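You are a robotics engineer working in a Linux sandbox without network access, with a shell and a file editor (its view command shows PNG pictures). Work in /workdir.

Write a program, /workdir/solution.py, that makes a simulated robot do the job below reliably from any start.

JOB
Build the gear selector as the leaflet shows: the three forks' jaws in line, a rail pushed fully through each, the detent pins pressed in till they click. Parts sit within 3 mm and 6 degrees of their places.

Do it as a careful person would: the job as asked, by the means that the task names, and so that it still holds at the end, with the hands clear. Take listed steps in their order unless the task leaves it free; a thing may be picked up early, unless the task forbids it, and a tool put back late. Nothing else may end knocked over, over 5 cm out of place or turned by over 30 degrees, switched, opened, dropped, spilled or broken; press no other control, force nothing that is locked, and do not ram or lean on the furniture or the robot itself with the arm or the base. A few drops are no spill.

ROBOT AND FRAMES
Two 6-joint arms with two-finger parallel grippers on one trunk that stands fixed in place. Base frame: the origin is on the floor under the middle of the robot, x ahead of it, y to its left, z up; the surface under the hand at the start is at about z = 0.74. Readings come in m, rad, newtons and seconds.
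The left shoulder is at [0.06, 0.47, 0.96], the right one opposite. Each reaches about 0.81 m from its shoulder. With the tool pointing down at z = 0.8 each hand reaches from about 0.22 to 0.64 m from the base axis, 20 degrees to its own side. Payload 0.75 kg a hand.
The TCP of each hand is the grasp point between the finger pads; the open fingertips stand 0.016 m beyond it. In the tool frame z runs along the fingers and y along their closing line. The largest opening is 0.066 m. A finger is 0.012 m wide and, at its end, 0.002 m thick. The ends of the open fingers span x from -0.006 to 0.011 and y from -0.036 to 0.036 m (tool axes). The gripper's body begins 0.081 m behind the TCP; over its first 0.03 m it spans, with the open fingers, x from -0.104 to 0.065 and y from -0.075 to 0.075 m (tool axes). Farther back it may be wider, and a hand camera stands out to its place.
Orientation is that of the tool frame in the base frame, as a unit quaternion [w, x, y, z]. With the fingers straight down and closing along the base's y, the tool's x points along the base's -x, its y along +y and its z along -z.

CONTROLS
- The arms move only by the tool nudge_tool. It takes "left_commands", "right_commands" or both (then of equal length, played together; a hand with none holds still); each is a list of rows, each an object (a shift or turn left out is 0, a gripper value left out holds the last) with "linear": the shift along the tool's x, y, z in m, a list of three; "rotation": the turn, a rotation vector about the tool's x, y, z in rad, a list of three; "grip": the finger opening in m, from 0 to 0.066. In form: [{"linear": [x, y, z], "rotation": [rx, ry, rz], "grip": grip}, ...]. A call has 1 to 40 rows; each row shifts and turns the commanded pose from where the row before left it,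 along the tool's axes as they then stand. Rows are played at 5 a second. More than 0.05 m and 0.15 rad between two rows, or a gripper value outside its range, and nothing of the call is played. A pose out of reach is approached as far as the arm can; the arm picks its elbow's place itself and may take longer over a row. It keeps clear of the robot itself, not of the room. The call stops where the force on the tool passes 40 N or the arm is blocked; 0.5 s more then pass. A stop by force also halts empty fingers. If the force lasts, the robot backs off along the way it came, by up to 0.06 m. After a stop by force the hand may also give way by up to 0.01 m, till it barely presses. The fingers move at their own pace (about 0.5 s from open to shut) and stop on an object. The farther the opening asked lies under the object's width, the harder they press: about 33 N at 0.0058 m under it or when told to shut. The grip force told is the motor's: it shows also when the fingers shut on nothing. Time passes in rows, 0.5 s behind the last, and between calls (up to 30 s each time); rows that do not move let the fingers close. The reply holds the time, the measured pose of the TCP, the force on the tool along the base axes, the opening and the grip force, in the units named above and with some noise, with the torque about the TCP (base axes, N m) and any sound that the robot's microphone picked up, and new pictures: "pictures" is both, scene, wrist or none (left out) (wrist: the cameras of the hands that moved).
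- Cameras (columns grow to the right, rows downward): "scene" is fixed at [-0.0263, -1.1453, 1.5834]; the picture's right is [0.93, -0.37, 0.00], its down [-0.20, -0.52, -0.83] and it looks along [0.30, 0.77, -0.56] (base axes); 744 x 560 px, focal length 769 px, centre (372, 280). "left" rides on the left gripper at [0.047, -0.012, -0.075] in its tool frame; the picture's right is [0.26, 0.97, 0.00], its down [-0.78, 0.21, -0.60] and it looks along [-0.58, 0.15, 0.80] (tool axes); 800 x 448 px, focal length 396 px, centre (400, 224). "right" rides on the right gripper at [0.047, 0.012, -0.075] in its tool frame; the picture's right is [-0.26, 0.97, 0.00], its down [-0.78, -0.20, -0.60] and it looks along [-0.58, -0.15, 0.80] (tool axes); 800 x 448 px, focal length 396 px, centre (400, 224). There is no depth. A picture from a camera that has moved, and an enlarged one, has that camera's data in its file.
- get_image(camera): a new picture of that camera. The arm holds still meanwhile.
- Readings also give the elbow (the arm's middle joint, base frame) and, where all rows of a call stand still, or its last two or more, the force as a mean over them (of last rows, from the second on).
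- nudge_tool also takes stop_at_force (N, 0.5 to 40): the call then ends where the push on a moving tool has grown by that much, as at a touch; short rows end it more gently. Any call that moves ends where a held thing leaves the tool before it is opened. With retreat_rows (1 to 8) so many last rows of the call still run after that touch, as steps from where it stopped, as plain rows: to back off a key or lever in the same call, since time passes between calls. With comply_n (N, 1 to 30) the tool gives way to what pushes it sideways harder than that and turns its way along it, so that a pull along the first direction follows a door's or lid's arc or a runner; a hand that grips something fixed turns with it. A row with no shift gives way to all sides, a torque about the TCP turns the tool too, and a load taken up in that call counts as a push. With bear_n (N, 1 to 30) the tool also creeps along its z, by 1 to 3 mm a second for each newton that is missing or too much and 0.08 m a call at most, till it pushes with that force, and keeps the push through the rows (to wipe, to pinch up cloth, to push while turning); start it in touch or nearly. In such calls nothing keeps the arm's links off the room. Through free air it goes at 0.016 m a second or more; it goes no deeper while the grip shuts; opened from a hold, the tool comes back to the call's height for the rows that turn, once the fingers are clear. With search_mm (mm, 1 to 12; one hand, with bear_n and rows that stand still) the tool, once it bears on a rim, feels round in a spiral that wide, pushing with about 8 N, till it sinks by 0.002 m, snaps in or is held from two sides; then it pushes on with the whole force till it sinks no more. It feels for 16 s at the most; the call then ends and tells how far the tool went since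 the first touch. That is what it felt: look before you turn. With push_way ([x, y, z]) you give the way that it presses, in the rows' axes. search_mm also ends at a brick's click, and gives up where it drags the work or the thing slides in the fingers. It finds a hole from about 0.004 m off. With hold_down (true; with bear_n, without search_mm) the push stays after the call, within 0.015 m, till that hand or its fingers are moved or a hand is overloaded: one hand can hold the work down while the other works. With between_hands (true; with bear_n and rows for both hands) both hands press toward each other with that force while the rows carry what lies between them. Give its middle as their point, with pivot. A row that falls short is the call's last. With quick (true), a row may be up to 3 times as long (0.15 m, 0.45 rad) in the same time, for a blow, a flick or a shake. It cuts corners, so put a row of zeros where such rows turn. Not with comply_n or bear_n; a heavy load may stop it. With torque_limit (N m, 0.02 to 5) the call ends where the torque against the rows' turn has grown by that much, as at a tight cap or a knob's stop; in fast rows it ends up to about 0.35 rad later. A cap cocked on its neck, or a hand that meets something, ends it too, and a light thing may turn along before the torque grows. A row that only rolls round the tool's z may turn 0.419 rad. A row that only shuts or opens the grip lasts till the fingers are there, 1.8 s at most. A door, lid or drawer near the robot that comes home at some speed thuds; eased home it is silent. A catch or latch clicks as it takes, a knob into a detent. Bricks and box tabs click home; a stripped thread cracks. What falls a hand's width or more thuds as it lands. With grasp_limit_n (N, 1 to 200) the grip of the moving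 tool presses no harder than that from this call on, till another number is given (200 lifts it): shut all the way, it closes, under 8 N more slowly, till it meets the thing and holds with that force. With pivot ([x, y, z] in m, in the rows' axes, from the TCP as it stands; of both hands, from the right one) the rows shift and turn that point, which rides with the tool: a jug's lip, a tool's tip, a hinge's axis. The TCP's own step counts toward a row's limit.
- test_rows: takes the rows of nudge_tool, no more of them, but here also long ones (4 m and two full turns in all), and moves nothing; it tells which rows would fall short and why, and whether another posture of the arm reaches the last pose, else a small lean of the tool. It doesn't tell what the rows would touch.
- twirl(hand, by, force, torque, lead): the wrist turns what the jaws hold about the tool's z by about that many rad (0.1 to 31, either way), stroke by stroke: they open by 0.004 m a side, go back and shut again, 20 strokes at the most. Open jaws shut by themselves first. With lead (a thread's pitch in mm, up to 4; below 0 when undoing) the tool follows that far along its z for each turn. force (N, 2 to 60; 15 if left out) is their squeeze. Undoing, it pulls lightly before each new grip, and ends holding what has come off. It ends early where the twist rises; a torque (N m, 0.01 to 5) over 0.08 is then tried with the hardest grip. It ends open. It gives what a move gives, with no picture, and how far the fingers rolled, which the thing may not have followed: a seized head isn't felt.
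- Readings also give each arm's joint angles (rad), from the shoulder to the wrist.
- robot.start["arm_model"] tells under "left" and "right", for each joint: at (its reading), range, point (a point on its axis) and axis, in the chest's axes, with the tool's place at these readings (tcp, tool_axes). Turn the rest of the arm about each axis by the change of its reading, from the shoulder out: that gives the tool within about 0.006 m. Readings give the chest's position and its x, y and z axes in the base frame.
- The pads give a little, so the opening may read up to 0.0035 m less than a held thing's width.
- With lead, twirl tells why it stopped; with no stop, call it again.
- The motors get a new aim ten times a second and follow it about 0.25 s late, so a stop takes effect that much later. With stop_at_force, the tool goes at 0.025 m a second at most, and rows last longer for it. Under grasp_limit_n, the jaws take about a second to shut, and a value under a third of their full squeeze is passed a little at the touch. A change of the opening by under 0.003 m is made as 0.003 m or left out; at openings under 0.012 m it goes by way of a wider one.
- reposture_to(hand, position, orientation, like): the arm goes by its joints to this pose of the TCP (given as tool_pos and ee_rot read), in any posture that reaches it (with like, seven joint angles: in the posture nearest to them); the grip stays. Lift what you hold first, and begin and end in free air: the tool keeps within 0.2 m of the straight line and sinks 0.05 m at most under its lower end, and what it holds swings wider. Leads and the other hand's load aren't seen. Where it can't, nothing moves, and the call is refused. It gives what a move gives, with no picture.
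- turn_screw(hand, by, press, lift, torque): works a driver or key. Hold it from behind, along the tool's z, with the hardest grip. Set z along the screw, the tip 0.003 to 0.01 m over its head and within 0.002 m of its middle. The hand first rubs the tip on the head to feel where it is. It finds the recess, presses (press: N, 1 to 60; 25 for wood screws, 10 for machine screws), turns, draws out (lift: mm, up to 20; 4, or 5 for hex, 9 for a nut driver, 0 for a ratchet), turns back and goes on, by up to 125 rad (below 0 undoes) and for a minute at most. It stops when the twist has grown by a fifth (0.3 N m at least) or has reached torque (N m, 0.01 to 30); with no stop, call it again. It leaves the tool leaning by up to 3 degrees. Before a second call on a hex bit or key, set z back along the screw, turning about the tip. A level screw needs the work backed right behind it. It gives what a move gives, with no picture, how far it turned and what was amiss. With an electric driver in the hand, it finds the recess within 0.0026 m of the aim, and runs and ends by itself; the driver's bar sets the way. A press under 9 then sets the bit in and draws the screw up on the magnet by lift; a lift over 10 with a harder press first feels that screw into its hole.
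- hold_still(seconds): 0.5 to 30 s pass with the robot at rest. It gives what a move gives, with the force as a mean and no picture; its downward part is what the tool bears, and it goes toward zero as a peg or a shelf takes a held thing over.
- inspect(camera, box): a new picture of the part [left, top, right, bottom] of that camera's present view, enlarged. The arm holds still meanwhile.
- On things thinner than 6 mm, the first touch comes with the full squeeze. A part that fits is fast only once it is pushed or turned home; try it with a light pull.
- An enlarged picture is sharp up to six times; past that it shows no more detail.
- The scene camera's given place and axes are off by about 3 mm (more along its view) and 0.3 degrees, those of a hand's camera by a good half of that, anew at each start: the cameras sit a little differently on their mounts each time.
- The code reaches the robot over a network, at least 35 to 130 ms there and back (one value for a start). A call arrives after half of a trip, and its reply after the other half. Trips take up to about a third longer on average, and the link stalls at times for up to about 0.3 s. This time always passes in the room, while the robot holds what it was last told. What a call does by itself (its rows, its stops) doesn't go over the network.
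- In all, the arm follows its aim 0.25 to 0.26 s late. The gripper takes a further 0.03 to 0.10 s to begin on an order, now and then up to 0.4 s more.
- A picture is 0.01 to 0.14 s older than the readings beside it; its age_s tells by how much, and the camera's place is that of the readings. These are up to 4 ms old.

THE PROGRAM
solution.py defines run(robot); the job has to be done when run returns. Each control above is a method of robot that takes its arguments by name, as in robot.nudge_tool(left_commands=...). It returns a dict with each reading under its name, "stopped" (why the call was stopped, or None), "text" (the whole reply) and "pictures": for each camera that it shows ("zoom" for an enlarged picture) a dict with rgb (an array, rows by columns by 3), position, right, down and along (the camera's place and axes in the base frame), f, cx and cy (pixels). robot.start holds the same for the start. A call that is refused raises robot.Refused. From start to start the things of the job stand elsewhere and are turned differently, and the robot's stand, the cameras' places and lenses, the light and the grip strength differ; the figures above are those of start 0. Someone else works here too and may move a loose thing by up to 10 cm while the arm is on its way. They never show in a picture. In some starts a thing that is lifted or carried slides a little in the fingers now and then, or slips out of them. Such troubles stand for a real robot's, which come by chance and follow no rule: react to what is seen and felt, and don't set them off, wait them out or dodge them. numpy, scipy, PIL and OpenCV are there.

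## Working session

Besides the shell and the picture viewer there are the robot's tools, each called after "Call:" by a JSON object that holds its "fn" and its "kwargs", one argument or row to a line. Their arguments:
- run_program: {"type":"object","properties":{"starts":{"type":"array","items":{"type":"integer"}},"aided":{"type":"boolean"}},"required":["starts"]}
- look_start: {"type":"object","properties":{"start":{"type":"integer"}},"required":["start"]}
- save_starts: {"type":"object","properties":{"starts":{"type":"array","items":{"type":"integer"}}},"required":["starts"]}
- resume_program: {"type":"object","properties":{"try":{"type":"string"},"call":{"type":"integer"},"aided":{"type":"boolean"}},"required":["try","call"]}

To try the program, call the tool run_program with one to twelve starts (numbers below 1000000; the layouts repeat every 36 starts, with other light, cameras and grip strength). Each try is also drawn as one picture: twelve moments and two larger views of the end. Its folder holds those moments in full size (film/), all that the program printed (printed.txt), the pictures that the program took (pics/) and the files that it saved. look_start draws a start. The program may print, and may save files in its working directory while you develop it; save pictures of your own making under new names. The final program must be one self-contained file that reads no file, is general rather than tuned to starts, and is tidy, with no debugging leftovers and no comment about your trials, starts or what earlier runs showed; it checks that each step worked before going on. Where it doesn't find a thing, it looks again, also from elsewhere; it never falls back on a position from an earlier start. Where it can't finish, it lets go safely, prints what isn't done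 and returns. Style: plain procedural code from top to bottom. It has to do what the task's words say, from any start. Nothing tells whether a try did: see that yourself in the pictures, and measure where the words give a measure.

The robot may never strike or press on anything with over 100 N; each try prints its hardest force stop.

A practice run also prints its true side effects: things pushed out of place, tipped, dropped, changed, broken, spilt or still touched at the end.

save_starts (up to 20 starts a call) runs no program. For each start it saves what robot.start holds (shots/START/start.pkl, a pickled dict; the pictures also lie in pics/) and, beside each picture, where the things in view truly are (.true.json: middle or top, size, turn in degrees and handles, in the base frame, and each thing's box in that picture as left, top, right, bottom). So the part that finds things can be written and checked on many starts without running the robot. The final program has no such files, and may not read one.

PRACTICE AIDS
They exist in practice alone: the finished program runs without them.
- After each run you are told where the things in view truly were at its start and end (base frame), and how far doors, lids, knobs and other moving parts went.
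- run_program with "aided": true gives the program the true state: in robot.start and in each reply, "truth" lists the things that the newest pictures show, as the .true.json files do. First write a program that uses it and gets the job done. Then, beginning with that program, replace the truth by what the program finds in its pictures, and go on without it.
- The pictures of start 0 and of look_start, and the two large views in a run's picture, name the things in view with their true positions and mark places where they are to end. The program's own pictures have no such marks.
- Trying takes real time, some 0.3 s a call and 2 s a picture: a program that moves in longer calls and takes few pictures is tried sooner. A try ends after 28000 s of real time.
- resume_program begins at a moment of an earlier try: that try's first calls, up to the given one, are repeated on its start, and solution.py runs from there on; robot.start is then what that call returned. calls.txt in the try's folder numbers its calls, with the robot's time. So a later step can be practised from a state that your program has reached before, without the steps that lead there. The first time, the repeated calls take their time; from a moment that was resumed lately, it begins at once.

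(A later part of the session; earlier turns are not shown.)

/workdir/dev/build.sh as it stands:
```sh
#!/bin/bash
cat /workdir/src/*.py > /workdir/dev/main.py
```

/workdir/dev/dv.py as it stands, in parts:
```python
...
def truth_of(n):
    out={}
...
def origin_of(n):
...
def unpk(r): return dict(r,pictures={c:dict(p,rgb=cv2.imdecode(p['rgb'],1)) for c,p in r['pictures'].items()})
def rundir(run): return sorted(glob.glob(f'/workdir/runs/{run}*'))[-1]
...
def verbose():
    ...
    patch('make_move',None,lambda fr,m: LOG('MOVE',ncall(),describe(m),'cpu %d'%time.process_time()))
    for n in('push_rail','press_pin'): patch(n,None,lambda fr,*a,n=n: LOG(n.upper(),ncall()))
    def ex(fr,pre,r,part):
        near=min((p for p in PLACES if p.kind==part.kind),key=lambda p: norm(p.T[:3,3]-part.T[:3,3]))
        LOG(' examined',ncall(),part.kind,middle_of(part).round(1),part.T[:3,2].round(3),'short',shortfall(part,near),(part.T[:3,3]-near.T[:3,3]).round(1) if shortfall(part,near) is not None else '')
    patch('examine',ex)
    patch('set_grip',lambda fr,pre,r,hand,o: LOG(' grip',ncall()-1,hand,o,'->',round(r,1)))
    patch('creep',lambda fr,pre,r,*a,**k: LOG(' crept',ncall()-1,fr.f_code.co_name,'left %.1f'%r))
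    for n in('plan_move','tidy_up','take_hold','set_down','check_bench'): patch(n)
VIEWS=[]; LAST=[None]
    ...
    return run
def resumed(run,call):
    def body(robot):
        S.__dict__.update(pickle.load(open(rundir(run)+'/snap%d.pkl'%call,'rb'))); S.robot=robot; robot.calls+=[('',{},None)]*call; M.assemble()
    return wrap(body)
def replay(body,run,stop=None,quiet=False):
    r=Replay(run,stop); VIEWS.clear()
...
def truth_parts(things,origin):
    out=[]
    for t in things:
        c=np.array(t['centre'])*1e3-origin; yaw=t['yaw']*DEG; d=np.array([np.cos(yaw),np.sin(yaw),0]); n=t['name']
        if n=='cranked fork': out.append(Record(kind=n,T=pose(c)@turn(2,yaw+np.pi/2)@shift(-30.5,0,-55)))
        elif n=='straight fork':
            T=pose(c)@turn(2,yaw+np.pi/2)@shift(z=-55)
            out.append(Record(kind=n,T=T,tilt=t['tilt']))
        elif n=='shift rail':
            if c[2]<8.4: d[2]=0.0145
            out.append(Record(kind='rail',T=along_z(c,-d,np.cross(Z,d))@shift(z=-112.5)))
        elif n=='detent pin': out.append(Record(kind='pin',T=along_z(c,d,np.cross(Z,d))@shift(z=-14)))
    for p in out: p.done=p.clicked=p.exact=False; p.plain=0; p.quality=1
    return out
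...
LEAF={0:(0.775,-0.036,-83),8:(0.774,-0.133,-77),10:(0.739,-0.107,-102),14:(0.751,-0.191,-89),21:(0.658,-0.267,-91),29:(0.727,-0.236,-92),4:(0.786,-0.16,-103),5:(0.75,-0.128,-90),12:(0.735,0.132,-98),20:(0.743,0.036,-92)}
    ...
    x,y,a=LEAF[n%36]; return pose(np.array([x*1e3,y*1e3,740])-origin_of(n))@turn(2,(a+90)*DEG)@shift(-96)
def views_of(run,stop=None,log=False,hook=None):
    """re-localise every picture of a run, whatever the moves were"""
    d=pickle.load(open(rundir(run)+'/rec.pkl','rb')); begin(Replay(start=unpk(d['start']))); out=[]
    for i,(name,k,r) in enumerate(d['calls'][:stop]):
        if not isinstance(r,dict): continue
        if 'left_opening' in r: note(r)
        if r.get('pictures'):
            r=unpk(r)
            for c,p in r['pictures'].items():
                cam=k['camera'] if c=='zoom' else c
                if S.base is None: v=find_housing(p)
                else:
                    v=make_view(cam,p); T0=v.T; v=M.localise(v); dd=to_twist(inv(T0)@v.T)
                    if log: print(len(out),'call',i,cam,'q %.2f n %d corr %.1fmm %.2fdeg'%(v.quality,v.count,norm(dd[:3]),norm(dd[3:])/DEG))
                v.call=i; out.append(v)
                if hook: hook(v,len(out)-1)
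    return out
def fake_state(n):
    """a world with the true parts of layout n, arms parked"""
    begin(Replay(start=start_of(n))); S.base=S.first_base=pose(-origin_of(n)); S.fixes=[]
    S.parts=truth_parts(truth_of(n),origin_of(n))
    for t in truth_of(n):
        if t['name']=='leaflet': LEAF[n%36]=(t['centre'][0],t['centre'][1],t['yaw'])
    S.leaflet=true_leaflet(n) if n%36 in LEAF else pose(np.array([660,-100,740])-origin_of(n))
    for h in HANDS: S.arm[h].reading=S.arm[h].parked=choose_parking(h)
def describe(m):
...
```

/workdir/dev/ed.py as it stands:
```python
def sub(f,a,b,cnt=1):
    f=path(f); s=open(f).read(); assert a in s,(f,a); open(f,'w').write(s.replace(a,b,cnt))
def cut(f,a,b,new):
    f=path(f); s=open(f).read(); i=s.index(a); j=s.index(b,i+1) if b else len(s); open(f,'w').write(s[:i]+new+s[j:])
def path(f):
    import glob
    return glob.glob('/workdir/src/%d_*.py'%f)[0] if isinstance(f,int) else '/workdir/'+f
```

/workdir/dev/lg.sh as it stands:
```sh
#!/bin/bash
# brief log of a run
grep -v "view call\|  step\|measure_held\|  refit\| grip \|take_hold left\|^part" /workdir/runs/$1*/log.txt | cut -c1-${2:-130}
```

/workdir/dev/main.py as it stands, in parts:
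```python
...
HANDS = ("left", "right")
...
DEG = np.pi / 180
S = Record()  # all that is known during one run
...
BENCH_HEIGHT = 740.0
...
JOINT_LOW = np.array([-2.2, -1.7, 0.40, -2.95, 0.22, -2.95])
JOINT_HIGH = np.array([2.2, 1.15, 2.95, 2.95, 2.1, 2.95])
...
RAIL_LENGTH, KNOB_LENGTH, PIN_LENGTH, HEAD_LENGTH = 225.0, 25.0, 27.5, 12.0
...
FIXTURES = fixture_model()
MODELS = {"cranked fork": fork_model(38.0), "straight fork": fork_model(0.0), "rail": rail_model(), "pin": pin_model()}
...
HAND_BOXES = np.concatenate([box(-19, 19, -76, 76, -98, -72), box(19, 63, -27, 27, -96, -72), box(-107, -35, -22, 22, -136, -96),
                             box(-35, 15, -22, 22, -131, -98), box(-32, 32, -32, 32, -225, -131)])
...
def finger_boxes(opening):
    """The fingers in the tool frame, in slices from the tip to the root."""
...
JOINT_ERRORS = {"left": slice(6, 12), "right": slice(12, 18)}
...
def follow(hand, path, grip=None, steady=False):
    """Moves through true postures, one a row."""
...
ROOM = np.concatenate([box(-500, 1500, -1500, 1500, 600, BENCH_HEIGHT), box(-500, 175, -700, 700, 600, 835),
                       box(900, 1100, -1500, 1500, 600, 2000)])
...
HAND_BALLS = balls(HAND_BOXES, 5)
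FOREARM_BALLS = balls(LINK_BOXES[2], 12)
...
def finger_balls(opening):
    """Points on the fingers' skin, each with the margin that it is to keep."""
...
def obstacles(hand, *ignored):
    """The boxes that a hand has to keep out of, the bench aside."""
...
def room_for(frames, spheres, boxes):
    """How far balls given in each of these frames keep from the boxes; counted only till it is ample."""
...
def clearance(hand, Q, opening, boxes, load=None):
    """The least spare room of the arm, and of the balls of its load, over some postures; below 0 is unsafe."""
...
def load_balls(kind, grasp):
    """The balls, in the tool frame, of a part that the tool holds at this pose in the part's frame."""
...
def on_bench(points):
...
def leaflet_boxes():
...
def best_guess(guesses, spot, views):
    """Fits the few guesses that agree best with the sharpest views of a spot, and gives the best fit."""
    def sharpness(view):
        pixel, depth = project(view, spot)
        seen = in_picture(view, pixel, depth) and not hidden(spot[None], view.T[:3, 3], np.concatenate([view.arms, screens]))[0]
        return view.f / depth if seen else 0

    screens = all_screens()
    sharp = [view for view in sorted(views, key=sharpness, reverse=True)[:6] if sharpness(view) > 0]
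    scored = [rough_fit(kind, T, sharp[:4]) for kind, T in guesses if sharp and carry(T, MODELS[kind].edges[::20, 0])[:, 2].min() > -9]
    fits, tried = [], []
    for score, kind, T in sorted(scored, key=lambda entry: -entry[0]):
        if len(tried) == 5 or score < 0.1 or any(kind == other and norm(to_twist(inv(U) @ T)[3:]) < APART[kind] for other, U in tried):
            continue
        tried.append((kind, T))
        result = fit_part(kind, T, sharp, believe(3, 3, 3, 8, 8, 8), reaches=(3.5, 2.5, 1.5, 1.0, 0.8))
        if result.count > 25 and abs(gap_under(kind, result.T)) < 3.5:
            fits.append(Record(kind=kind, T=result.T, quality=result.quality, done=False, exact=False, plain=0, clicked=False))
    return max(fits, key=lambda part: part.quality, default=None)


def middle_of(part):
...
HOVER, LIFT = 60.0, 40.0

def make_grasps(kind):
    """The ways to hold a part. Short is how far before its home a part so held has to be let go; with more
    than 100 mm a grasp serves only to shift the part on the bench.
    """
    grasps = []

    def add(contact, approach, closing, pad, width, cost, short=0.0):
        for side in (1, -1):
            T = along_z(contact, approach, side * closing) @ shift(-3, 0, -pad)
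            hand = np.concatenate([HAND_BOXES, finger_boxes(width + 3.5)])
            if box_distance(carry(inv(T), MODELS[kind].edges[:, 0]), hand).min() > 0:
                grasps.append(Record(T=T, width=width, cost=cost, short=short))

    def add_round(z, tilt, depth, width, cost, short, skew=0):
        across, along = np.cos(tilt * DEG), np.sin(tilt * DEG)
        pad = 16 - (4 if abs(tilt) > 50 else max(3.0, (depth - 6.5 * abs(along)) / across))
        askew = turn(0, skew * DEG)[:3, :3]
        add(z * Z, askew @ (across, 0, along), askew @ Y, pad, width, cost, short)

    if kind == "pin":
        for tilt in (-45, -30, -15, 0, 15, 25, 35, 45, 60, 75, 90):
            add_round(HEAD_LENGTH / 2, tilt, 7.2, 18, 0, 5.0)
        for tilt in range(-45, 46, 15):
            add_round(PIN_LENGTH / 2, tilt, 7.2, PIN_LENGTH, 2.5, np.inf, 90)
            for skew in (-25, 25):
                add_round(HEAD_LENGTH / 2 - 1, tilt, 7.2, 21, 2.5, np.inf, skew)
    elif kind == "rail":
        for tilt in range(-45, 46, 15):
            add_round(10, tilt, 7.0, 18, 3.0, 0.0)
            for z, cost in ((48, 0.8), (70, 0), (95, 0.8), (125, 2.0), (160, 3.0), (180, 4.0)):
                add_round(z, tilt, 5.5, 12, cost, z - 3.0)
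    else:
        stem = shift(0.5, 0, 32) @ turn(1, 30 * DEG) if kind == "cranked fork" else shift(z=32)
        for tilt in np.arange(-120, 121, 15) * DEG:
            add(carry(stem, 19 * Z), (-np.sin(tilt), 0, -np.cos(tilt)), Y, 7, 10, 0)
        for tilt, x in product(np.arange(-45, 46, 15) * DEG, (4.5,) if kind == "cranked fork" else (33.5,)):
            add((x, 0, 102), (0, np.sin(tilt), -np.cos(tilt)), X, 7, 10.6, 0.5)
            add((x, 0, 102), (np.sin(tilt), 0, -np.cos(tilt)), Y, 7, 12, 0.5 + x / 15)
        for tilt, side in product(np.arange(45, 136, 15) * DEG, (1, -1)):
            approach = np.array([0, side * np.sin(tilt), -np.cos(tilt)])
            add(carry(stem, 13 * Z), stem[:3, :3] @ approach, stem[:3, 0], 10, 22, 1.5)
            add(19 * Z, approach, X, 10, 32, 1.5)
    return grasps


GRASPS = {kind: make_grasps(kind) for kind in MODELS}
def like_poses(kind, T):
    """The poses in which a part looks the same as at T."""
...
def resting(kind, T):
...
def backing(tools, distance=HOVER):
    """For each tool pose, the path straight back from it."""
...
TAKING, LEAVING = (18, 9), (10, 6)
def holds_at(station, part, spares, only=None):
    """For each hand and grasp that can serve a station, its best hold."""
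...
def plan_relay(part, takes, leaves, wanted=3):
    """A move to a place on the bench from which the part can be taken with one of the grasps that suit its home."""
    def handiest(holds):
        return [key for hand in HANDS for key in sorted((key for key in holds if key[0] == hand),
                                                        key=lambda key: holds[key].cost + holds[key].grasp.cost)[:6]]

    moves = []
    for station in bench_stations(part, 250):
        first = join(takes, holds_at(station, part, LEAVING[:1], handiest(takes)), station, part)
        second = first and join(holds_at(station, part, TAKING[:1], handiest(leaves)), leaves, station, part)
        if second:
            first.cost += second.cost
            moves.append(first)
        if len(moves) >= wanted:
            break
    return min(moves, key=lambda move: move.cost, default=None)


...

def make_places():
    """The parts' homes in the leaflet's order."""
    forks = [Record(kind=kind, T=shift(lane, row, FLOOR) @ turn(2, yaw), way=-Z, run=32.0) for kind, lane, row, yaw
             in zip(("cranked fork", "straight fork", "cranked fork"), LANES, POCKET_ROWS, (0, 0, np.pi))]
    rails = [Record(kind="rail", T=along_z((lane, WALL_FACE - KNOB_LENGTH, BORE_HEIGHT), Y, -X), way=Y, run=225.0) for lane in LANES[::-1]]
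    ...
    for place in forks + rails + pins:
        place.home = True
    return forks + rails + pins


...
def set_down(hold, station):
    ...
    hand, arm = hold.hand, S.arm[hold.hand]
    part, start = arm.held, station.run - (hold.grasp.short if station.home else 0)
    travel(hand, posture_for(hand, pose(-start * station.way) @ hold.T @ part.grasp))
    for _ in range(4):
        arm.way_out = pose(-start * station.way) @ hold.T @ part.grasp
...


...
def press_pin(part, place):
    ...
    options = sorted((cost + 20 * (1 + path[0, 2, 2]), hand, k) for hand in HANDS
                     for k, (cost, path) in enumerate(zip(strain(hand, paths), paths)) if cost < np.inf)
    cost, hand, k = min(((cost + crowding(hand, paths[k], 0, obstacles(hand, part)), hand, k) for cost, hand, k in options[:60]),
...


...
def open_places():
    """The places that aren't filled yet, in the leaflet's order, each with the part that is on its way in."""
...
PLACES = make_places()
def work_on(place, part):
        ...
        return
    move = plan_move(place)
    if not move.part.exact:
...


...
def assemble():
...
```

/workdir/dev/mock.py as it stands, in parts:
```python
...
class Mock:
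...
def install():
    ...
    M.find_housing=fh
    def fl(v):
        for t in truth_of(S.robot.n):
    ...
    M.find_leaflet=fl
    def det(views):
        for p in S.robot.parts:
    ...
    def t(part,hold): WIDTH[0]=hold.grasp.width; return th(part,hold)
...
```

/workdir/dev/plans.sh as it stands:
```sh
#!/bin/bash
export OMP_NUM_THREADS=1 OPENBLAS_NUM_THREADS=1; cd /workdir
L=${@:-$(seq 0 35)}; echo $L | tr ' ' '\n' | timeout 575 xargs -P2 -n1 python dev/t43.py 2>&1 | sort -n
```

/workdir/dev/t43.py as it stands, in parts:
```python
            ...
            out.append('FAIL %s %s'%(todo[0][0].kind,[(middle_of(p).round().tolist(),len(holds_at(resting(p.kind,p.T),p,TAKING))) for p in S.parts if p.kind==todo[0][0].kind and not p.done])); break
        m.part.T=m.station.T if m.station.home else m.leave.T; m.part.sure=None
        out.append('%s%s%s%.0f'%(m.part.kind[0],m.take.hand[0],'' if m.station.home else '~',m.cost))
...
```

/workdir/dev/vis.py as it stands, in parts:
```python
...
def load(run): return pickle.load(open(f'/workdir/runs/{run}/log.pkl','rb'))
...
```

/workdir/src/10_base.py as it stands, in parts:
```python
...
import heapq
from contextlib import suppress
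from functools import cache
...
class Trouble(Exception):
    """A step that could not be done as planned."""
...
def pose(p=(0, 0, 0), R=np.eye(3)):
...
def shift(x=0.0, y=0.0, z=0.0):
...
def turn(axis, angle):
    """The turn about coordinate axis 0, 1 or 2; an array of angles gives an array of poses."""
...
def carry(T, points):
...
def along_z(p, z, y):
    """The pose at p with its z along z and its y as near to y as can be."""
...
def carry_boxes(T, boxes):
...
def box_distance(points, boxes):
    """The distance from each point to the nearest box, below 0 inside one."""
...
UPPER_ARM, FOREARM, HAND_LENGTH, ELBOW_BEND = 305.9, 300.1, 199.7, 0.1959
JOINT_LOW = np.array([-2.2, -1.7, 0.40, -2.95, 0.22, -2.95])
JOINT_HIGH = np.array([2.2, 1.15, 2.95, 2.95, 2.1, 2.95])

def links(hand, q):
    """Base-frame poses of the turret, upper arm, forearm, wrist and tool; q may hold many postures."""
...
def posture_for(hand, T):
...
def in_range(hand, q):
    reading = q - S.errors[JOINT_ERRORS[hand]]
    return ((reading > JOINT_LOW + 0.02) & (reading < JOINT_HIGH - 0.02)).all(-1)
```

```bash
cd /workdir; export OMP_NUM_THREADS=1 OPENBLAS_NUM_THREADS=1; cp tmp/leaf.pkl dev/leaf.pkl; cat > tmp/e2.py <<'E'
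from ed import *
cut('dev/dv.py','LEAF={0','def views_of','''LEAF=pickle.load(open('/workdir/dev/leaf.pkl','rb'))
def true_leaflet(n): return pose(-origin_of(n))@LEAF[n%36]
''')
cut('dev/dv.py',"    for t in truth_of(n):\n        if t['name']=='leaflet'","    for h in HANDS: S.arm[h].reading=S.arm[h].parked",'    S.leaflet=true_leaflet(n); S.errors[[7,13]]=0.02\n')
cut('dev/mock.py',"    def fl(v):","    def det(views)","    M.find_leaflet=lambda v: true_leaflet(S.robot.n)\n")
sub(10,'JOINT_HIGH = np.array([2.2, 1.15, 2.95, 2.95, 2.1, 2.95])','JOINT_HIGH = np.array([2.2, 1.21, 2.95, 3.0, 2.15, 3.0])')
sub(10,'JOINT_LOW = np.array([-2.2, -1.7, 0.40, -2.95, 0.22, -2.95])','JOINT_LOW = np.array([-2.2, -1.7, 0.40, -3.0, 0.2, -3.0])')
E
PYTHONPATH=dev python tmp/e2.py; bash dev/build.sh
python - <<'E'
import sys; sys.path.insert(0,'/workdir/dev')
from dv import *
for r in ('022_start3/snap1095','022_start5/snap431'):
    print(pickle.load(open('/workdir/runs/%s.pkl'%r,'rb'))['errors'][6:18]*1e3)
E
cat > dev/why.py <<'E'
from dv import *
from collections import Counter
def why(station,part,spares,keys=None):
    c=Counter(); near=[]
    for hand,k in keys or product(HANDS,range(len(GRASPS[station.kind]))):
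        grasp=GRASPS[station.kind][k]; short=grasp.short if station.home else 0
        if short>100 : continue
        poses=pose(-short*station.way)@like_poses(station.kind,station.T); tools=poses@grasp.T
        steps=np.linspace(0,station.run-short,4+int(station.run/40))
        loaded,empty=np.array([pose(-s*station.way) for s in steps])@tools[:,None],backing(tools)
        for j in range(len(tools)):
            if clearance(hand,posture_for(hand,empty[j]),grasp.width+min(spares),carry_boxes(S.base,ROOM[:1]))<-1: continue
            rd=posture_for(hand,np.r_[loaded[j],empty[j]])-S.errors[JOINT_ERRORS[hand]]; sp=np.minimum(rd-JOINT_LOW,JOINT_HIGH-rd).min(0)
            Q=posture_for(hand,np.r_[loaded[j],empty[j]]); fr=[S.base@T for T in links(hand,Q)]
            groups=dict(fix=FIXTURES.boxes,leaf=leaflet_boxes(),room=carry_boxes(S.base,ROOM[1:]),**{p.kind+str(i):carry_boxes(p.T,MODELS[p.kind].boxes) for i,p in enumerate(S.parts) if p is not part})
            res=min((room_for(F,b,bx).min(),nm,g) for nm,F,b in (('fing',fr[4],finger_balls(grasp.width+min(spares))),('hand',fr[4],HAND_BALLS),('fore',fr[2],FOREARM_BALLS)) for g,bx in groups.items())
            near.append((min(res[0],(sp.min()-.04)*300,5),hand[0],k,'w%d'%grasp.width,'tilt %d'%np.degrees(np.arccos(-tools[j,2,2])),'J%d %.2f'%(sp.argmin(),sp.min()),'%.1f %s %s'%res))
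    for e in sorted(near,reverse=True)[:4]: print('     ',*e[1:])
def home(kinds):
    for pl in PLACES:
        if pl.kind in kinds:
            p=next(p for p in S.parts if p.kind==pl.kind and not p.done); p.T=pl.T; p.done=True
if __name__=='__main__':
    kind=sys.argv[1]; kind={'s':'straight fork','c':'cranked fork'}.get(kind,kind)
    for n in map(int,sys.argv[2:]):
        for built in (0,1):
            fake_state(n)
            if built:
                if 'fork' in kind: break
                home(('cranked fork','straight fork')+(('rail',) if kind=='pin' else ()))
            for p in [p for p in S.parts if p.kind==kind]:
                if not holds_at(resting(kind,p.T),p,TAKING):
                    print(n,'built' if built else 'start',middle_of(p).round(),p.T[:3,2].round(2)); why(resting(kind,p.T),p,TAKING)
E
(python dev/why.py rail 4 15 23 28 35 > tmp/w1.txt; python dev/why.py s 29 >> tmp/w1.txt) & python dev/why.py pin 0 7 9 11 13 20 24 26 31 32; wait; cat tmp/w1.txt
```

```text
[ 22.52   5.12   0.31 -35.17   6.64  53.72  -2.33   2.92   6.2   25.33 -48.06 -39.56]
[ 20.36  -8.17  -0.28 -66.6   14.04 -30.57 -12.47 -10.7    4.19  23.17  25.81 -24.23]
0 built [ -31. -139.    9.] [ 0.97 -0.22  0.  ]
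      r 51 w27 tilt 45 J5 0.35 0.2 fing rail5
      r 23 w27 tilt 45 J5 0.35 0.2 fing rail5
      r 51 w27 tilt 30 J4 0.26 0.0 fing rail5
      r 23 w27 tilt 30 J4 0.26 0.0 fing rail5
7 start [184. 119.   9.] [-1.   -0.09  0.  ]
      l 1 w18 tilt 45 J1 0.01 -7.9 hand fix
      l 27 w21 tilt 30 J1 0.05 -14.8 hand cranked fork2
      l 0 w18 tilt 45 J1 0.01 -17.8 hand fix
      l 50 w27 tilt 45 J1 -0.03 -15.3 hand cranked fork2
9 start [250. 184.   9.] [-0.97 -0.22  0.  ]
      l 1 w18 tilt 45 J1 0.06 -15.7 hand cranked fork2
      l 0 w18 tilt 45 J1 0.07 -15.9 hand cranked fork2
      l 27 w21 tilt 30 J1 0.08 -21.4 hand cranked fork2
      l 50 w27 tilt 45 J1 -0.06 -12.2 hand cranked fork2
9 start [ 71. 133.   9.] [-0.99 -0.16  0.  ]
      l 35 w21 tilt 0 J1 0.25 0.5 fing fix
      l 34 w21 tilt 0 J1 0.26 -0.2 fing fix
      l 50 w27 tilt 0 J1 0.29 -1.2 fing fix
      l 22 w27 tilt 0 J1 0.29 -1.2 fing fix
9 built [ 71. 133.   9.] [-0.99 -0.16  0.  ]
      l 41 w21 tilt 15 J1 0.15 1.0 fing fix
      l 40 w21 tilt 15 J1 0.16 1.0 fing fix
      l 35 w21 tilt 0 J1 0.25 0.5 fing fix
      l 34 w21 tilt 0 J1 0.26 -0.2 fing fix
11 start [211. 198.   9.] [-0.07 -1.    0.  ]
      l 52 w21 tilt 45 J1 0.07 -22.2 hand cranked fork2
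      l 51 w27 tilt 45 J1 0.10 -22.2 hand cranked fork2
      l 23 w27 tilt 45 J1 0.10 -22.2 hand cranked fork2
      l 45 w27 tilt 45 J1 0.10 -22.7 hand cranked fork2
13 start [ 30. 169.   9.] [ 0.31 -0.95  0.  ]
4 start [184.  10.   7.] [-0.14  0.99 -0.01]
      r 80 w12 tilt 32 J2 -0.20 -3.6 fing fix
      r 80 w12 tilt 29 J2 -0.20 1.0 fing rail3
      r 79 w12 tilt 32 J2 -0.20 -4.5 fing fix
      r 79 w12 tilt 29 J2 -0.20 0.7 fing rail3
4 built [184.  10.   7.] [-0.14  0.99 -0.01]
      r 80 w12 tilt 32 J2 -0.20 -4.6 hand straight fork1
      r 80 w12 tilt 29 J2 -0.20 1.0 fing rail3
      r 79 w12 tilt 32 J2 -0.20 -7.2 hand straight fork1
      r 79 w12 tilt 29 J2 -0.20 0.7 fing rail3
15 start [159.  18.   7.] [-0.26 -0.97 -0.01]
      r 23 w12 tilt 30 J1 0.02 11.8 hand fix
      r 24 w12 tilt 30 J1 -0.01 15.6 hand fix
      r 5 w12 tilt 45 J1 -0.17 -10.3 hand rail4
      r 81 w18 tilt 44 J2 -0.20 -3.4 fing fix
15 built [159.  18.   7.] [-0.26 -0.97 -0.01]
      r 23 w12 tilt 30 J1 0.02 11.1 hand cranked fork2
      r 24 w12 tilt 30 J1 -0.01 11.2 hand cranked fork2
      r 5 w12 tilt 45 J1 -0.17 -10.3 hand rail4
      r 81 w18 tilt 44 J2 -0.20 -21.7 hand cranked fork2
35 start [159. -30.   7.] [ 0.09 -1.   -0.01]
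      l 67 w18 tilt 29 J1 0.04 -2.7 hand cranked fork2
      r 23 w12 tilt 30 J1 0.02 26.5 hand fix
      r 24 w12 tilt 30 J1 0.01 28.3 hand fix
      l 83 w12 tilt 44 J1 0.01 9.1 hand cranked fork2
29 start [279. 218.  58.] [0. 0. 1.]
      l 67 w22 tilt 75 J1 -0.13 -27.9 fore cranked fork0
      l 70 w22 tilt 75 J1 -0.13 -27.9 fore cranked fork0
      l 60 w22 tilt 59 J1 -0.14 -28.6 hand cranked fork2
      l 63 w22 tilt 59 J1 -0.14 -28.6 hand cranked fork2/workdir/dev/why.py:17: RuntimeWarning: invalid value encountered in arccos
  near.append((min(res[0],(sp.min()-.04)*300,5),hand[0],k,'w%d'%grasp.width,'tilt %d'%np.degrees(np.arccos(-tools[j,2,2])),'J%d %.2f'%(sp.argmin(),sp.min()),'%.1f %s %s'%res))
Traceback (most recent call last):
  File "/workdir/dev/why.py", line 33, in <module>
    print(n,'built' if built else 'start',middle_of(p).round(),p.T[:3,2].round(2)); why(resting(kind,p.T),p,TAKING)
                                                                                    ~~~^^^^^^^^^^^^^^^^^^^^^^^^^^^^
  File "/workdir/dev/why.py", line 17, in why
    near.append((min(res[0],(sp.min()-.04)*300,5),hand[0],k,'w%d'%grasp.width,'tilt %d'%np.degrees(np.arccos(-tools[j,2,2])),'J%d %.2f'%(sp.argmin(),sp.min()),'%.1f %s %s'%res))
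                                                                              ~~~~~~~~~^~~~~~~~~~~~~~~~~~~~~~~~~~~~~~~~~~~~~
ValueError: cannot convert float NaN to integer
```

```bash
cd /workdir; export OMP_NUM_THREADS=1 OPENBLAS_NUM_THREADS=1; cat > tmp/e3.py <<'E'
from ed import *
sub('dev/dv.py','; S.errors[[7,13]]=0.02','')
sub(10,'from contextlib import suppress','from contextlib import contextmanager, suppress')
sub(10,'JOINT_HIGH = np.array([2.2, 1.21, 2.95, 3.0, 2.15, 3.0])','JOINT_HIGH = np.array([2.2, 1.24, 2.95, 3.0, 2.15, 3.0])')
sub(10,'''(reading > JOINT_LOW + 0.02) & (reading < JOINT_HIGH - 0.02)''','''(reading > JOINT_LOW + 0.06) & (reading < JOINT_HIGH - 0.06)''')
cut(70,'def make_grasps','def make_places','''def make_grasps(kind):
    """The ways to hold a part. Short is how far before its home a part so held has to be let go; with more
    than 100 mm a grasp serves only to shift the part on the bench.
    """
    grasps = []

    def add(contact, approach, closing, pad, width, cost, short=0.0):
        for side in (1, -1):
            T = along_z(contact, approach, side * closing) @ shift(-3, 0, -pad)
            hand = np.concatenate([HAND_BOXES, finger_boxes(width + 3.5)])
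            if box_distance(carry(inv(T), MODELS[kind].edges[:, 0]), hand).min() > 0:
                grasps.append(Record(T=T, width=width, cost=cost, short=short))

    def add_round(z, tilt, depth, width, cost, short, skew=0):
        across, along = np.cos(tilt * DEG), np.sin(tilt * DEG)
        pad = 16 - (4 if abs(tilt) > 50 else max(3.0, (depth - 6.5 * abs(along)) / across))
        askew = turn(0, skew * DEG)[:3, :3]
        add(z * Z, askew @ (across, 0, along), askew @ Y, pad, width, cost, short)

    if kind == "pin":
        for tilt in (-45, -30, -15, 0, 15, 25, 35, 45, 60, 75, 90):
            add_round(HEAD_LENGTH / 2, tilt, 7.2, 18, 0, 5.0)
        for tilt in range(-45, 46, 15):
            add_round(HEAD_LENGTH / 2, tilt, 4.5, 18, 2.0, np.inf)
            add_round(PIN_LENGTH / 2, tilt, 7.2, PIN_LENGTH, 2.5, np.inf, 90)
            for skew in (-25, 25):
                add_round(HEAD_LENGTH / 2 - 1, tilt, 7.2, 21, 2.5, np.inf, skew)
    elif kind == "rail":
        for tilt in range(-45, 46, 15):
            add_round(10, tilt, 7.0, 18, 3.0, 0.0)
            for z, cost in ((48, 0.8), (70, 0), (95, 0.8), (125, 2.0), (160, 3.0), (180, 4.0)):
                add_round(z, tilt, 5.5, 12, cost, z - 3.0)
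                if abs(tilt) <= 15 and z in (48, 95, 160):
                    add_round(z, tilt, 3.5, 12, cost + 3, np.inf)
    else:
        stem = shift(0.5, 0, 32) @ turn(1, 30 * DEG) if kind == "cranked fork" else shift(z=32)
        for tilt in np.arange(-120, 121, 15) * DEG:
            add(carry(stem, 19 * Z), (-np.sin(tilt), 0, -np.cos(tilt)), Y, 7, 10, 0)
        for tilt, x in product(np.arange(-75, 76, 15) * DEG, (4.5,) if kind == "cranked fork" else (33.5,)):
            add((x, 0, 102), (0, np.sin(tilt), -np.cos(tilt)), X, 7, 10.6, 0.5)
            add((x, 0, 102), (np.sin(tilt), 0, -np.cos(tilt)), Y, 7, 12, 0.5 + x / 15)
        for tilt, side in product(np.arange(45, 136, 15) * DEG, (1, -1)):
            approach = np.array([0, side * np.sin(tilt), -np.cos(tilt)])
            add(carry(stem, 13 * Z), stem[:3, :3] @ approach, stem[:3, 0], 10, 22, 1.5)
            add(19 * Z, approach, X, 10, 32, 1.5)
    return grasps


GRASPS = {kind: make_grasps(kind) for kind in MODELS}


def like_poses(kind, T):
    """The poses in which a part looks the same as at T."""
    if MODELS[kind].round:
        return along_z(T[:3, 3], T[:3, 2], np.cross(Z, T[:3, 2]) + 1e-6 * Y) @ turn(2, np.arange(48) * 7.5 * DEG)
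    return T @ turn(2, np.array([0, np.pi] if kind == "straight fork" else [0]))


def resting(kind, T):
    return Record(kind=kind, T=T, way=-Z, run=LIFT, home=False)


HAND_CORNERS = np.array([b[3] + (b[4] + 5) * signs for b in HAND_BOXES[:3] for signs in product((-1, 1), repeat=3)])


def strain(hand, paths, opening):
    """A cost for each path of tool poses; it grows near the joints' limits and is infinite beyond them."""
    tips = [(x, side * (opening / 2 + 3), 16) for x in (-3, 9.5) for side in (-1, 1)]
    heights = paths[..., 0, 2, :3] @ np.r_[HAND_CORNERS, tips].T + paths[..., 0, 2, 3:]
    upright = (heights.min(-1) > 0.3) & (paths[..., 0, 2, 2] < -0.12)
    readings = posture_for(hand, paths[upright]) - S.errors[JOINT_ERRORS[hand]]
    spare = np.minimum(readings - JOINT_LOW, JOINT_HIGH - readings).min(1)
    possible = (spare.min(1) > 0.04) & (abs(np.diff(readings, axis=1)) < 0.6).all((1, 2))
    costs = np.full(upright.shape, np.inf)
    costs[upright] = np.where(possible, 8 * (np.maximum(0.45 - spare, 0) ** 2).sum(1) + 1 + paths[upright][:, 0, 2, 2], np.inf)
    return costs


def crowding(hand, path, opening, boxes):
    """A cost for the tightness of a path of tool poses; infinite if it would touch something."""
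    Q = posture_for(hand, path)
    room = -1 if clearance(hand, Q[:1], opening, boxes) < 0 else clearance(hand, Q, opening, boxes)
    return np.inf if room < 0 else 6 * np.exp(-room / 2.5)


def backing(tools, distance=HOVER):
    """For each tool pose, the path straight back from it."""
    return tools[..., None, :, :] @ np.array([shift(z=-d) for d in distance * np.array([0, 0.15, 0.35, 0.65, 1])])


def best_hold(hand, grasp, station, part, spares):
    """The best way for a hand with this grasp to serve a station, or None. Spares are openings beyond the width."""
    short = grasp.short if station.home else 0
    if short > 100:
        return None
    poses = pose(-short * station.way) @ like_poses(station.kind, station.T)
    tools = poses @ grasp.T
    steps = np.linspace(0, station.run - short, 4 + int(station.run / 40))
    loaded, empty = np.array([pose(-s * station.way) for s in steps]) @ tools[:, None], backing(tools)
    costs = (strain(hand, loaded, grasp.width) + strain(hand, empty, grasp.width + min(spares))) / 2
    best, boxes = None, obstacles(hand, part) if costs.min() < np.inf else None
    for k in np.argsort(costs):
        if costs[k] >= (np.inf if best is None else best.cost - 0.5):
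            break
        cost = costs[k] + crowding(hand, loaded[k], grasp.width, boxes)
        if cost < np.inf and load_is_free(loaded[k], load_balls(station.kind, grasp.T), boxes, part):
            around = np.concatenate([boxes, carry_boxes(poses[k], MODELS[station.kind].boxes)] if not MODELS[station.kind].round else [boxes])
            tightness, spare = min((crowding(hand, empty[k], grasp.width + spare, around) + 6 / spare, spare) for spare in spares
                                   if strain(hand, empty[k:k + 1], grasp.width + spare)[0] < np.inf)
            if cost + tightness < (np.inf if best is None else best.cost):
                best = Record(hand=hand, grasp=grasp, T=poses[k], opening=grasp.width + spare, cost=cost + tightness)
    return best


def load_is_free(path, load, boxes, part):
    """Whether a load ends this path in the open, and meets no loose part after its first stretch."""
    loose = [carry_boxes(p.T, MODELS[p.kind].boxes) for p in S.parts if p is not part and not p.done]
    return room_for(path[-1:], load, boxes).min() > 2 and (not loose or room_for(path[1:], load, np.concatenate(loose)).min() > -2)


TAKING, LEAVING = (18, 9, 5), (10, 6)


def holds_at(station, part, spares, only=None):
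    """For each hand and grasp that can serve a station, its best hold."""
    keys = only if only is not None else product(HANDS, range(len(GRASPS[station.kind])))
    found = {(hand, k): best_hold(hand, GRASPS[station.kind][k], station, part, spares) for hand, k in keys}
    return {key: hold for key, hold in found.items() if hold is not None}


def takes_of(part):
    return holds_at(resting(part.kind, part.T), part, TAKING)


def cheapest(choices):
    return min((choice for choice in choices if choice is not None), key=lambda choice: choice.cost, default=None)


def join(takes, leaves, station, part):
    """The cheapest move of a part to a station that uses one grasp from start to end, or None."""
    return cheapest(Record(part=part, take=takes[key], leave=leaves[key], station=station,
                           cost=takes[key].cost + leaves[key].cost + takes[key].grasp.cost) for key in takes if key in leaves)


def bench_stations(part):
    """Free places on the bench for a part, each with a cost for being tight or far from the housing."""
    kind, model = part.kind, MODELS[part.kind]
    if model.round:
        attitudes = [along_z(9 * Z, (1, 0, -0.0145 * (kind == "rail")), Y)]
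    else:
        attitudes = [np.eye(4)]
        if part.T[2, 2] < 0.9 and S.arm["left"].held is S.arm["right"].held is None:
            attitudes.append(shift(z=-carry(part.T, model.edges[:, 0])[:, 2].min()) @ part.T)
    boxes = np.concatenate([obstacles("left", part), obstacles("right", part)])
    stations, random = [], np.random.default_rng(len(S.fixes))
    outline = np.r_[model.boxes[:, 3], model.edges[::40, 0]]
    for _ in range(2000):
        T = attitudes[random.integers(len(attitudes))]
        spot = carry(S.base, np.array([random.uniform(270, 580), random.uniform(-430, 430), BENCH_HEIGHT])) * (1, 1, 0)
        T = pose(spot) @ turn(2, random.uniform(0, 2 * np.pi)) @ pose(-carry(T, model.middle) * (1, 1, 0)) @ T
        room = box_distance(carry(T, outline), boxes).min()
        if room > 22 and on_bench(carry(T, outline) - 35 * S.base[:3, 0]).all():
            stations.append(resting(kind, T))
            stations[-1].cost = norm(spot) / 250 + max(60 - room, 0) / 20
    return sorted(stations, key=lambda station: station.cost)


@contextmanager
def imagining(parts):
    """Lets the planning work on another state of the bench for a while."""
    real, S.parts = S.parts, parts
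    try:
        yield
    finally:
        S.parts = real


def plan_relay(part, takes, leaves, later):
    """A move to a spot on the bench from which, with the parts as they stand later, one of the leaves can follow."""
    stations = bench_stations(part)
    if not (stations and takes and leaves):
        return None
    poses = np.array([like_poses(part.kind, station.T) for station in stations])[:, :, None]

    def estimates(holds):
        return np.array([strain(hold.hand, poses @ hold.grasp.T, hold.grasp.width + 10).min(1) + hold.cost + hold.grasp.cost
                         for hold in holds.values()]).T

    def handiest(holds, costs):
        return [list(holds)[k] for k in np.argsort(costs)[:5] if costs[k] < np.inf]

    there, onward, moves = estimates(takes), estimates(leaves), []
    for k in np.argsort(there.min(1) + onward.min(1) + [station.cost for station in stations])[:150]:
        first = join(takes, holds_at(stations[k], part, LEAVING[:1], handiest(takes, there[k])), stations[k], part)
        with imagining(later):
            second = first and join(holds_at(stations[k], part, TAKING[:1], handiest(leaves, onward[k])), leaves, stations[k], part)
        if second:
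            first.cost += second.cost
            moves.append(first)
        if len(moves) == 4:
            break
    return cheapest(moves)


def loose_parts(*kinds):
    return [part for part in S.parts if part.kind in (kinds or MODELS) and not part.done]


def plan_move(place):
    """The next move that brings a loose part towards a place, straight there or by way of the bench; or None."""
    options = [(part, takes_of(part)) for part in loose_parts(place.kind)]
    leaves = holds_at(place, None, LEAVING)
    move = cheapest(join(takes, leaves, place, part) for part, takes in options)
    if move is None or move.cost > min(hold.cost for hold in leaves.values()) + 7:
        move = cheapest([move] + [plan_relay(part, takes, leaves, S.parts) for part, takes in options if not part.relayed or move is None])
    return move


def foreseen(part):
    """The first place of a part's kind that is still open, and the parts as they will stand by its turn."""
    place = next(place for place, _ in open_places() if place.kind == part.kind)
    earlier = PLACES[:next(k for k, other in enumerate(PLACES) if other is place)]
    return place, [Record(kind=other.kind, T=other.T, done=True) for other in earlier] + [part]


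def plan_shift(part, takes):
    """A move that puts a part where it will be easy to take when its turn comes, or None."""
    place, later = foreseen(part)
    with imagining(later):
        leaves = holds_at(place, None, LEAVING)
    return plan_relay(part, takes, leaves, later)


def next_move(place):
    """The move to make for a place. A part that would be shut in later, or that is in the way, is shifted first."""
    for part in loose_parts("rail", "pin"):
        with imagining(foreseen(part)[1]):
            later = None if part.kind == place.kind or part.relayed else cheapest([Record(cost=np.inf), *takes_of(part).values()])
        if later is not None and later.cost > 7:
            move = plan_shift(part, {key: hold for key, hold in takes_of(part).items() if hold.cost < later.cost - 3})
            if move is not None:
                return move
    move = plan_move(place)
    for blocker in loose_parts():
        if move is None and any(part is not blocker and norm(middle_of(part) - middle_of(blocker)) < 300 for part in loose_parts(place.kind)):
            with imagining([part for part in S.parts if part is not blocker]):
                freed = plan_move(place)
            move = freed and plan_shift(blocker, takes_of(blocker))
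    if move is None:
        raise Trouble(f"no way to bring a {place.kind} to its place")
    return move


''')
sub(60,'done=False, exact=False,','done=False, exact=False, relayed=False,')
sub('dev/dv.py','p.done=p.clicked=p.exact=False','p.done=p.clicked=p.exact=p.relayed=False')
sub('dev/t43.py','m.part.sure=None','m.part.relayed=not m.station.home')
sub(80,'strain(hand, paths), paths','strain(hand, paths, 0), paths')
sub(90,'bench_stations(part, 250)','bench_stations(part)')
sub(90,'move = plan_move(place)','move = next_move(place)')
sub('dev/dv.py',"'plan_move','tidy_up'","'next_move','tidy_up'")
E
PYTHONPATH=dev python tmp/e3.py; bash dev/build.sh; bash dev/plans.sh $(seq 0 17)
```

```text
0 cpu 85 pr~12 cl3 sl5 cl~6 cr3 rr1 rr1 rl~7 rr1 pl5 pl6 pl8
1 cpu 70 cl3 sl3 cl3 rr1 rr2 rr~6 rr1 pl7 pl~10 pl5 pl~14 pl5
2 cpu 69 cl3 sr3 cl~6 cr3 rr2 rr2 rr6 pl5 pr7 pr7
3 cpu 91 cl3 sr3 cl~6 cr3 rr1 rr2 rr3 pl7 pl7 pr~9 pr5
4 cpu 64 cl3 sl4 cl~6 cr3 rr1 rr2 rr~8 rr1 pl7 pl~6 pl5 pl~9 pl5
5 cpu 72 cl3 sl3 cl~6 cr3 rr1 rr3 rr~6 rr1 pl7 pr8 pl~6 pl5
6 cpu 70 cl3 sl6 cl7 rr1 rr2 rr2 pl5 pl7 pr~7 pr5
7 cpu 79 cl3 sr3 cl~6 cr3 rr2 rr2 rr3 pl8 pl~6 pl5 pl~10 pl5
8 cpu 90 cl3 sr4 cl~6 cr3 rr1 rr2 rr2 pl5 pr~7 pr5 pl~11 pl6
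9 cpu 57 cl3 sl3 cl7 rr1 rr2 rr2 pl~10 pl5 FAIL pin [([71.0, 133.0, 9.0], 0)]
10 cpu 46 cl3 sl3 cl~7 cr3 rr1 rr6 FAIL rail [([46.0, -238.0, 7.0], 0)]
11 cpu 72 cl3 sr3 cl~6 cr3 rr2 rr2 rr3 pl6 pl6 pl~11 pl6
12 cpu 83 cl3 sl4 cl4 rr1 rr2 rr2 pl6 pl~10 pl5 pl~11 pl5
13 cpu 83 cl3 sr3 cr5 rr1 rr2 rr2 pl6 pl5 pr~18 pr5
```

```bash
cd /workdir; export OMP_NUM_THREADS=1 OPENBLAS_NUM_THREADS=1; cat > tmp/e4.py <<'E'
from ed import *
sub(70,'leaves.values()) + 7','leaves.values()) + 4')
sub('dev/dv.py',"S.robot=robot; robot.calls+=[('',{},None)]*call; M.assemble()","S.robot=robot; robot.calls+=[('',{},None)]*call\n        for p in S.parts: p.relayed=getattr(p,'relayed',False)\n        (then or M.assemble)()")
sub('dev/dv.py','def resumed(run,call):','def resumed(run,call,then=None):')
sub(80,'''    part, start = arm.held, station.run - (hold.grasp.short if station.home else 0)
    travel''','''    part, start = arm.held, station.run - (hold.grasp.short if station.home else 0)
    part.relayed = not station.home
    travel''')
E
PYTHONPATH=dev python tmp/e4.py; bash dev/build.sh; ls runs/022_start3/*.pkl | tail -20; bash dev/lg.sh 022_start3 | tail -22
cat > solution.py <<'E'
import sys; sys.path.insert(0,'/workdir/dev'); import dv
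run=dv.resumed('022_start3',1095)
E
nohup sh -c "seq 14 35 | xargs -P1 -n1 python dev/t43.py" > tmp/p1.txt 2>&1 &
```

```text
runs/022_start3/rec.pkl
runs/022_start3/snap1008.pkl
runs/022_start3/snap1095.pkl
runs/022_start3/snap1101.pkl
runs/022_start3/snap1107.pkl
runs/022_start3/snap1113.pkl
runs/022_start3/snap1119.pkl
runs/022_start3/snap1125.pkl
runs/022_start3/snap140.pkl
runs/022_start3/snap217.pkl
runs/022_start3/snap286.pkl
runs/022_start3/snap350.pkl
runs/022_start3/snap452.pkl
runs/022_start3/snap536.pkl
runs/022_start3/snap558.pkl
runs/022_start3/snap599.pkl
runs/022_start3/snap65.pkl
runs/022_start3/snap816.pkl
runs/022_start3/snap892.pkl
    stir 684 [-2.3  7.9 -1.7] [-8. -8.  0.]
 crept 685 feed_in left 47.9
 crept 758 feed_in left -0.5
 crept 788 feed_in left -1.8
 examined 809 rail [ -0.3 -70.8  40. ] [-0.  1. -0.] short 56.50119350735436 [  0.1 -56.5   0. ]
PUSH_RAIL 816
 crept 864 feed_in left -1.2
 examined 885 rail [ -0.2 -13.6  40. ] [0. 1. 0.] short -0.7136783045099122 [-0.2  0.7 -0.1]
 examined 907 rail [ 171.9 -271.1   21.7] [-0.01 -1.    0.  ] short None 
MOVE 907 rai r c3.7(1.2+1.7) w12 tilt 15/0 cpu 161
 crept 955 feed_in left -0.6
 crept 979 feed_in left -1.8
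 examined 1001 rail [ -38.4 -105.2   40.3] [0.01 1.   0.06] short 90.70166571757333 [ -1.3 -90.7  -6.3]
PUSH_RAIL 1008
 crept 1069 feed_in left -1.7
 examined 1088 rail [-38.6 -13.3  40.4] [0. 1. 0.] short -1.0501518604307165 [-0.6  1.1  0.1]
TROUBLE in plan_move 1095 no way to bring a pin to its place
TROUBLE in plan_move 1101 no way to bring a pin to its place
TROUBLE in plan_move 1107 no way to bring a pin to its place
TROUBLE in plan_move 1113 no way to bring a pin to its place
TROUBLE in plan_move 1119 no way to bring a pin to its place
TROUBLE in plan_move 1125 no way to bring a pin to its place
```

Call:
{"fn": "resume_program", "kwargs": {
  "try": "022_start3",
  "call": 1095
}}

```text
start 3: the program crashed; ended at 1794 s after 9 calls; force stops 0; side effects: none; picture: runs/024_start3/film.png
truly, at the start (base frame, m): cranked fork middle [0.555, 0.175, 0.799], turned 0.0 degrees; straight fork middle [0.579, -0.082, 0.795], turned 178.0 degrees; cranked fork middle [0.615, 0.175, 0.799], turned 0.0 degrees; shift rail middle [0.558, -0.331, 0.762], turned -90.0 degrees; shift rail middle [0.455, -0.294, 0.747], turned 52.0 degrees; shift rail middle [0.642, -0.332, 0.762], turned 89.0 degrees; detent pin middle [0.37, 0.017, 0.749], turned 107.0 degrees; detent pin middle [0.336, -0.038, 0.749], turned -87.0 degrees; detent pin middle [0.566, 0.275, 0.749], turned 73.0 degrees
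truly, at the end (base frame, m): cranked fork middle [0.463, -0.038, 0.815], turned -90.0 degrees; straight fork middle [0.47, -0.08, 0.815], turned -90.0 degrees; cranked fork middle [0.478, -0.122, 0.815], turned 90.0 degrees; shift rail middle [0.47, -0.073, 0.78], turned -90.0 degrees; shift rail middle [0.508, -0.073, 0.78], turned -90.0 degrees; shift rail middle [0.432, -0.073, 0.78], turned -90.0 degrees; detent pin middle [0.37, 0.017, 0.749], turned 107.0 degrees; detent pin middle [0.336, -0.038, 0.749], turned -87.0 degrees; detent pin middle [0.566, 0.275, 0.749], turned 73.0 degrees
Traceback (most recent call last):
  File "/workdir/dev/dv.py", line 116, in run
    try: body(r)
         ~~~~^^^
  File "/workdir/dev/dv.py", line 123, in body
    (then or M.assemble)()
    ~~~~~~~~~~~~~~~~~~~~^^
  File "/workdir/dev/main.py", line 1995, in assemble
    work_on(*to_do[0])
    ~~~~~~~^^^^^^^^^^^
  File "/workdir/dev/dv.py", line 68, in g
    try: r=f(*a,**k)
           ~^^^^^^^^
  File "/workdir/dev/main.py", line 1958, in work_on
    examine(move.part)
    ~~~~~~~^^^^^^^^^^^
  File "/workdir/dev/dv.py", line 68, in g
    try: r=f(*a,**k)
           ~^^^^^^^^
  File "/workdir/dev/main.py", line 1642, in examine
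    fresh = look_close(hand, part, shun)
  File "/workdir/dev/main.py", line 1620, in look_close
    return close_views(hand, part) if look_at(hand, points, distance, shun=shun, keep_off=keep_off, but=part) else []
                                      ~~~~~~~^^^^^^^^^^^^^^^^^^^^^^^^^^^^^^^^^^^^^^^^^^^^^^^^^^^^^^^^^^^^^^^^
  File "/workdir/dev/main.py", line 1058, in look_at
    goal = find_viewpoint(hand, np.atleast_2d(points).astype(float), farther * distance, np.asarray(wish, float), shun, keep_off, but)
  File "/workdir/dev/main.py", line 1043, in find_viewpoint
    unseen = (unseen[:, None] | blocked_for(hand, carry(inv(cameras), points))).mean(-1)
                                ~~~~~~~~~~~^^^^^^^^^^^^^^^^^^^^^^^^^^^^^^^^^^^
  File "/workdir/dev/main.py", line 1025, in blocked_for
    picture = S.robot.start["pictures"][hand]
              ~~~~~~~~~~~~~~~~~~~~~~~~~^^^^^^
KeyError: 'left'
```

```bash
cd /workdir; cat > tmp/e5.py <<'E'
from ed import *
sub('dev/dv.py',"S.robot=robot; robot.calls+=","S.robot=robot; robot.start=unpk(pickle.load(open(rundir(run)+'/rec.pkl','rb'))['start']); robot.calls+=")
E
PYTHONPATH=dev python tmp/e5.py
```

```text
(no output)
```

Call:
{"fn": "resume_program", "kwargs": {
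  "try": "022_start3",
  "call": 1095
}}

```text
start 3: the program ran to its end; ended at 2212 s after 206 calls; force stops 0; side effects: none; picture: runs/025_start3/film.png
truly, at the start (base frame, m): cranked fork middle [0.555, 0.175, 0.799], turned 0.0 degrees; straight fork middle [0.579, -0.082, 0.795], turned 178.0 degrees; cranked fork middle [0.615, 0.175, 0.799], turned 0.0 degrees; shift rail middle [0.558, -0.331, 0.762], turned -90.0 degrees; shift rail middle [0.455, -0.294, 0.747], turned 52.0 degrees; shift rail middle [0.642, -0.332, 0.762], turned 89.0 degrees; detent pin middle [0.37, 0.017, 0.749], turned 107.0 degrees; detent pin middle [0.336, -0.038, 0.749], turned -87.0 degrees; detent pin middle [0.566, 0.275, 0.749], turned 73.0 degrees
truly, at the end (base frame, m): cranked fork middle [0.463, -0.038, 0.815], turned -90.0 degrees; straight fork middle [0.47, -0.08, 0.815], turned -90.0 degrees; cranked fork middle [0.478, -0.122, 0.815], turned 90.0 degrees; shift rail middle [0.47, -0.073, 0.78], turned -90.0 degrees; shift rail middle [0.508, -0.073, 0.78], turned -90.0 degrees; shift rail middle [0.432, -0.073, 0.78], turned -90.0 degrees; detent pin middle [0.37, 0.017, 0.749], turned 107.0 degrees; detent pin middle [0.508, 0.01, 0.799], turned 99.0 degrees; detent pin middle [0.624, 0.247, 0.749], turned 168.0 degrees
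trouble: the pin isn't where it was
trouble: no way to bring a pin to its place
trouble: no way to bring a pin to its place
trouble: no way to bring a pin to its place
trouble: no way to bring a pin to its place
trouble: no way to bring a pin to its place
trouble: no way to bring a pin to its place
trouble: no way to bring a pin to its place
left to do: ['pin', 'pin', 'pin']
```

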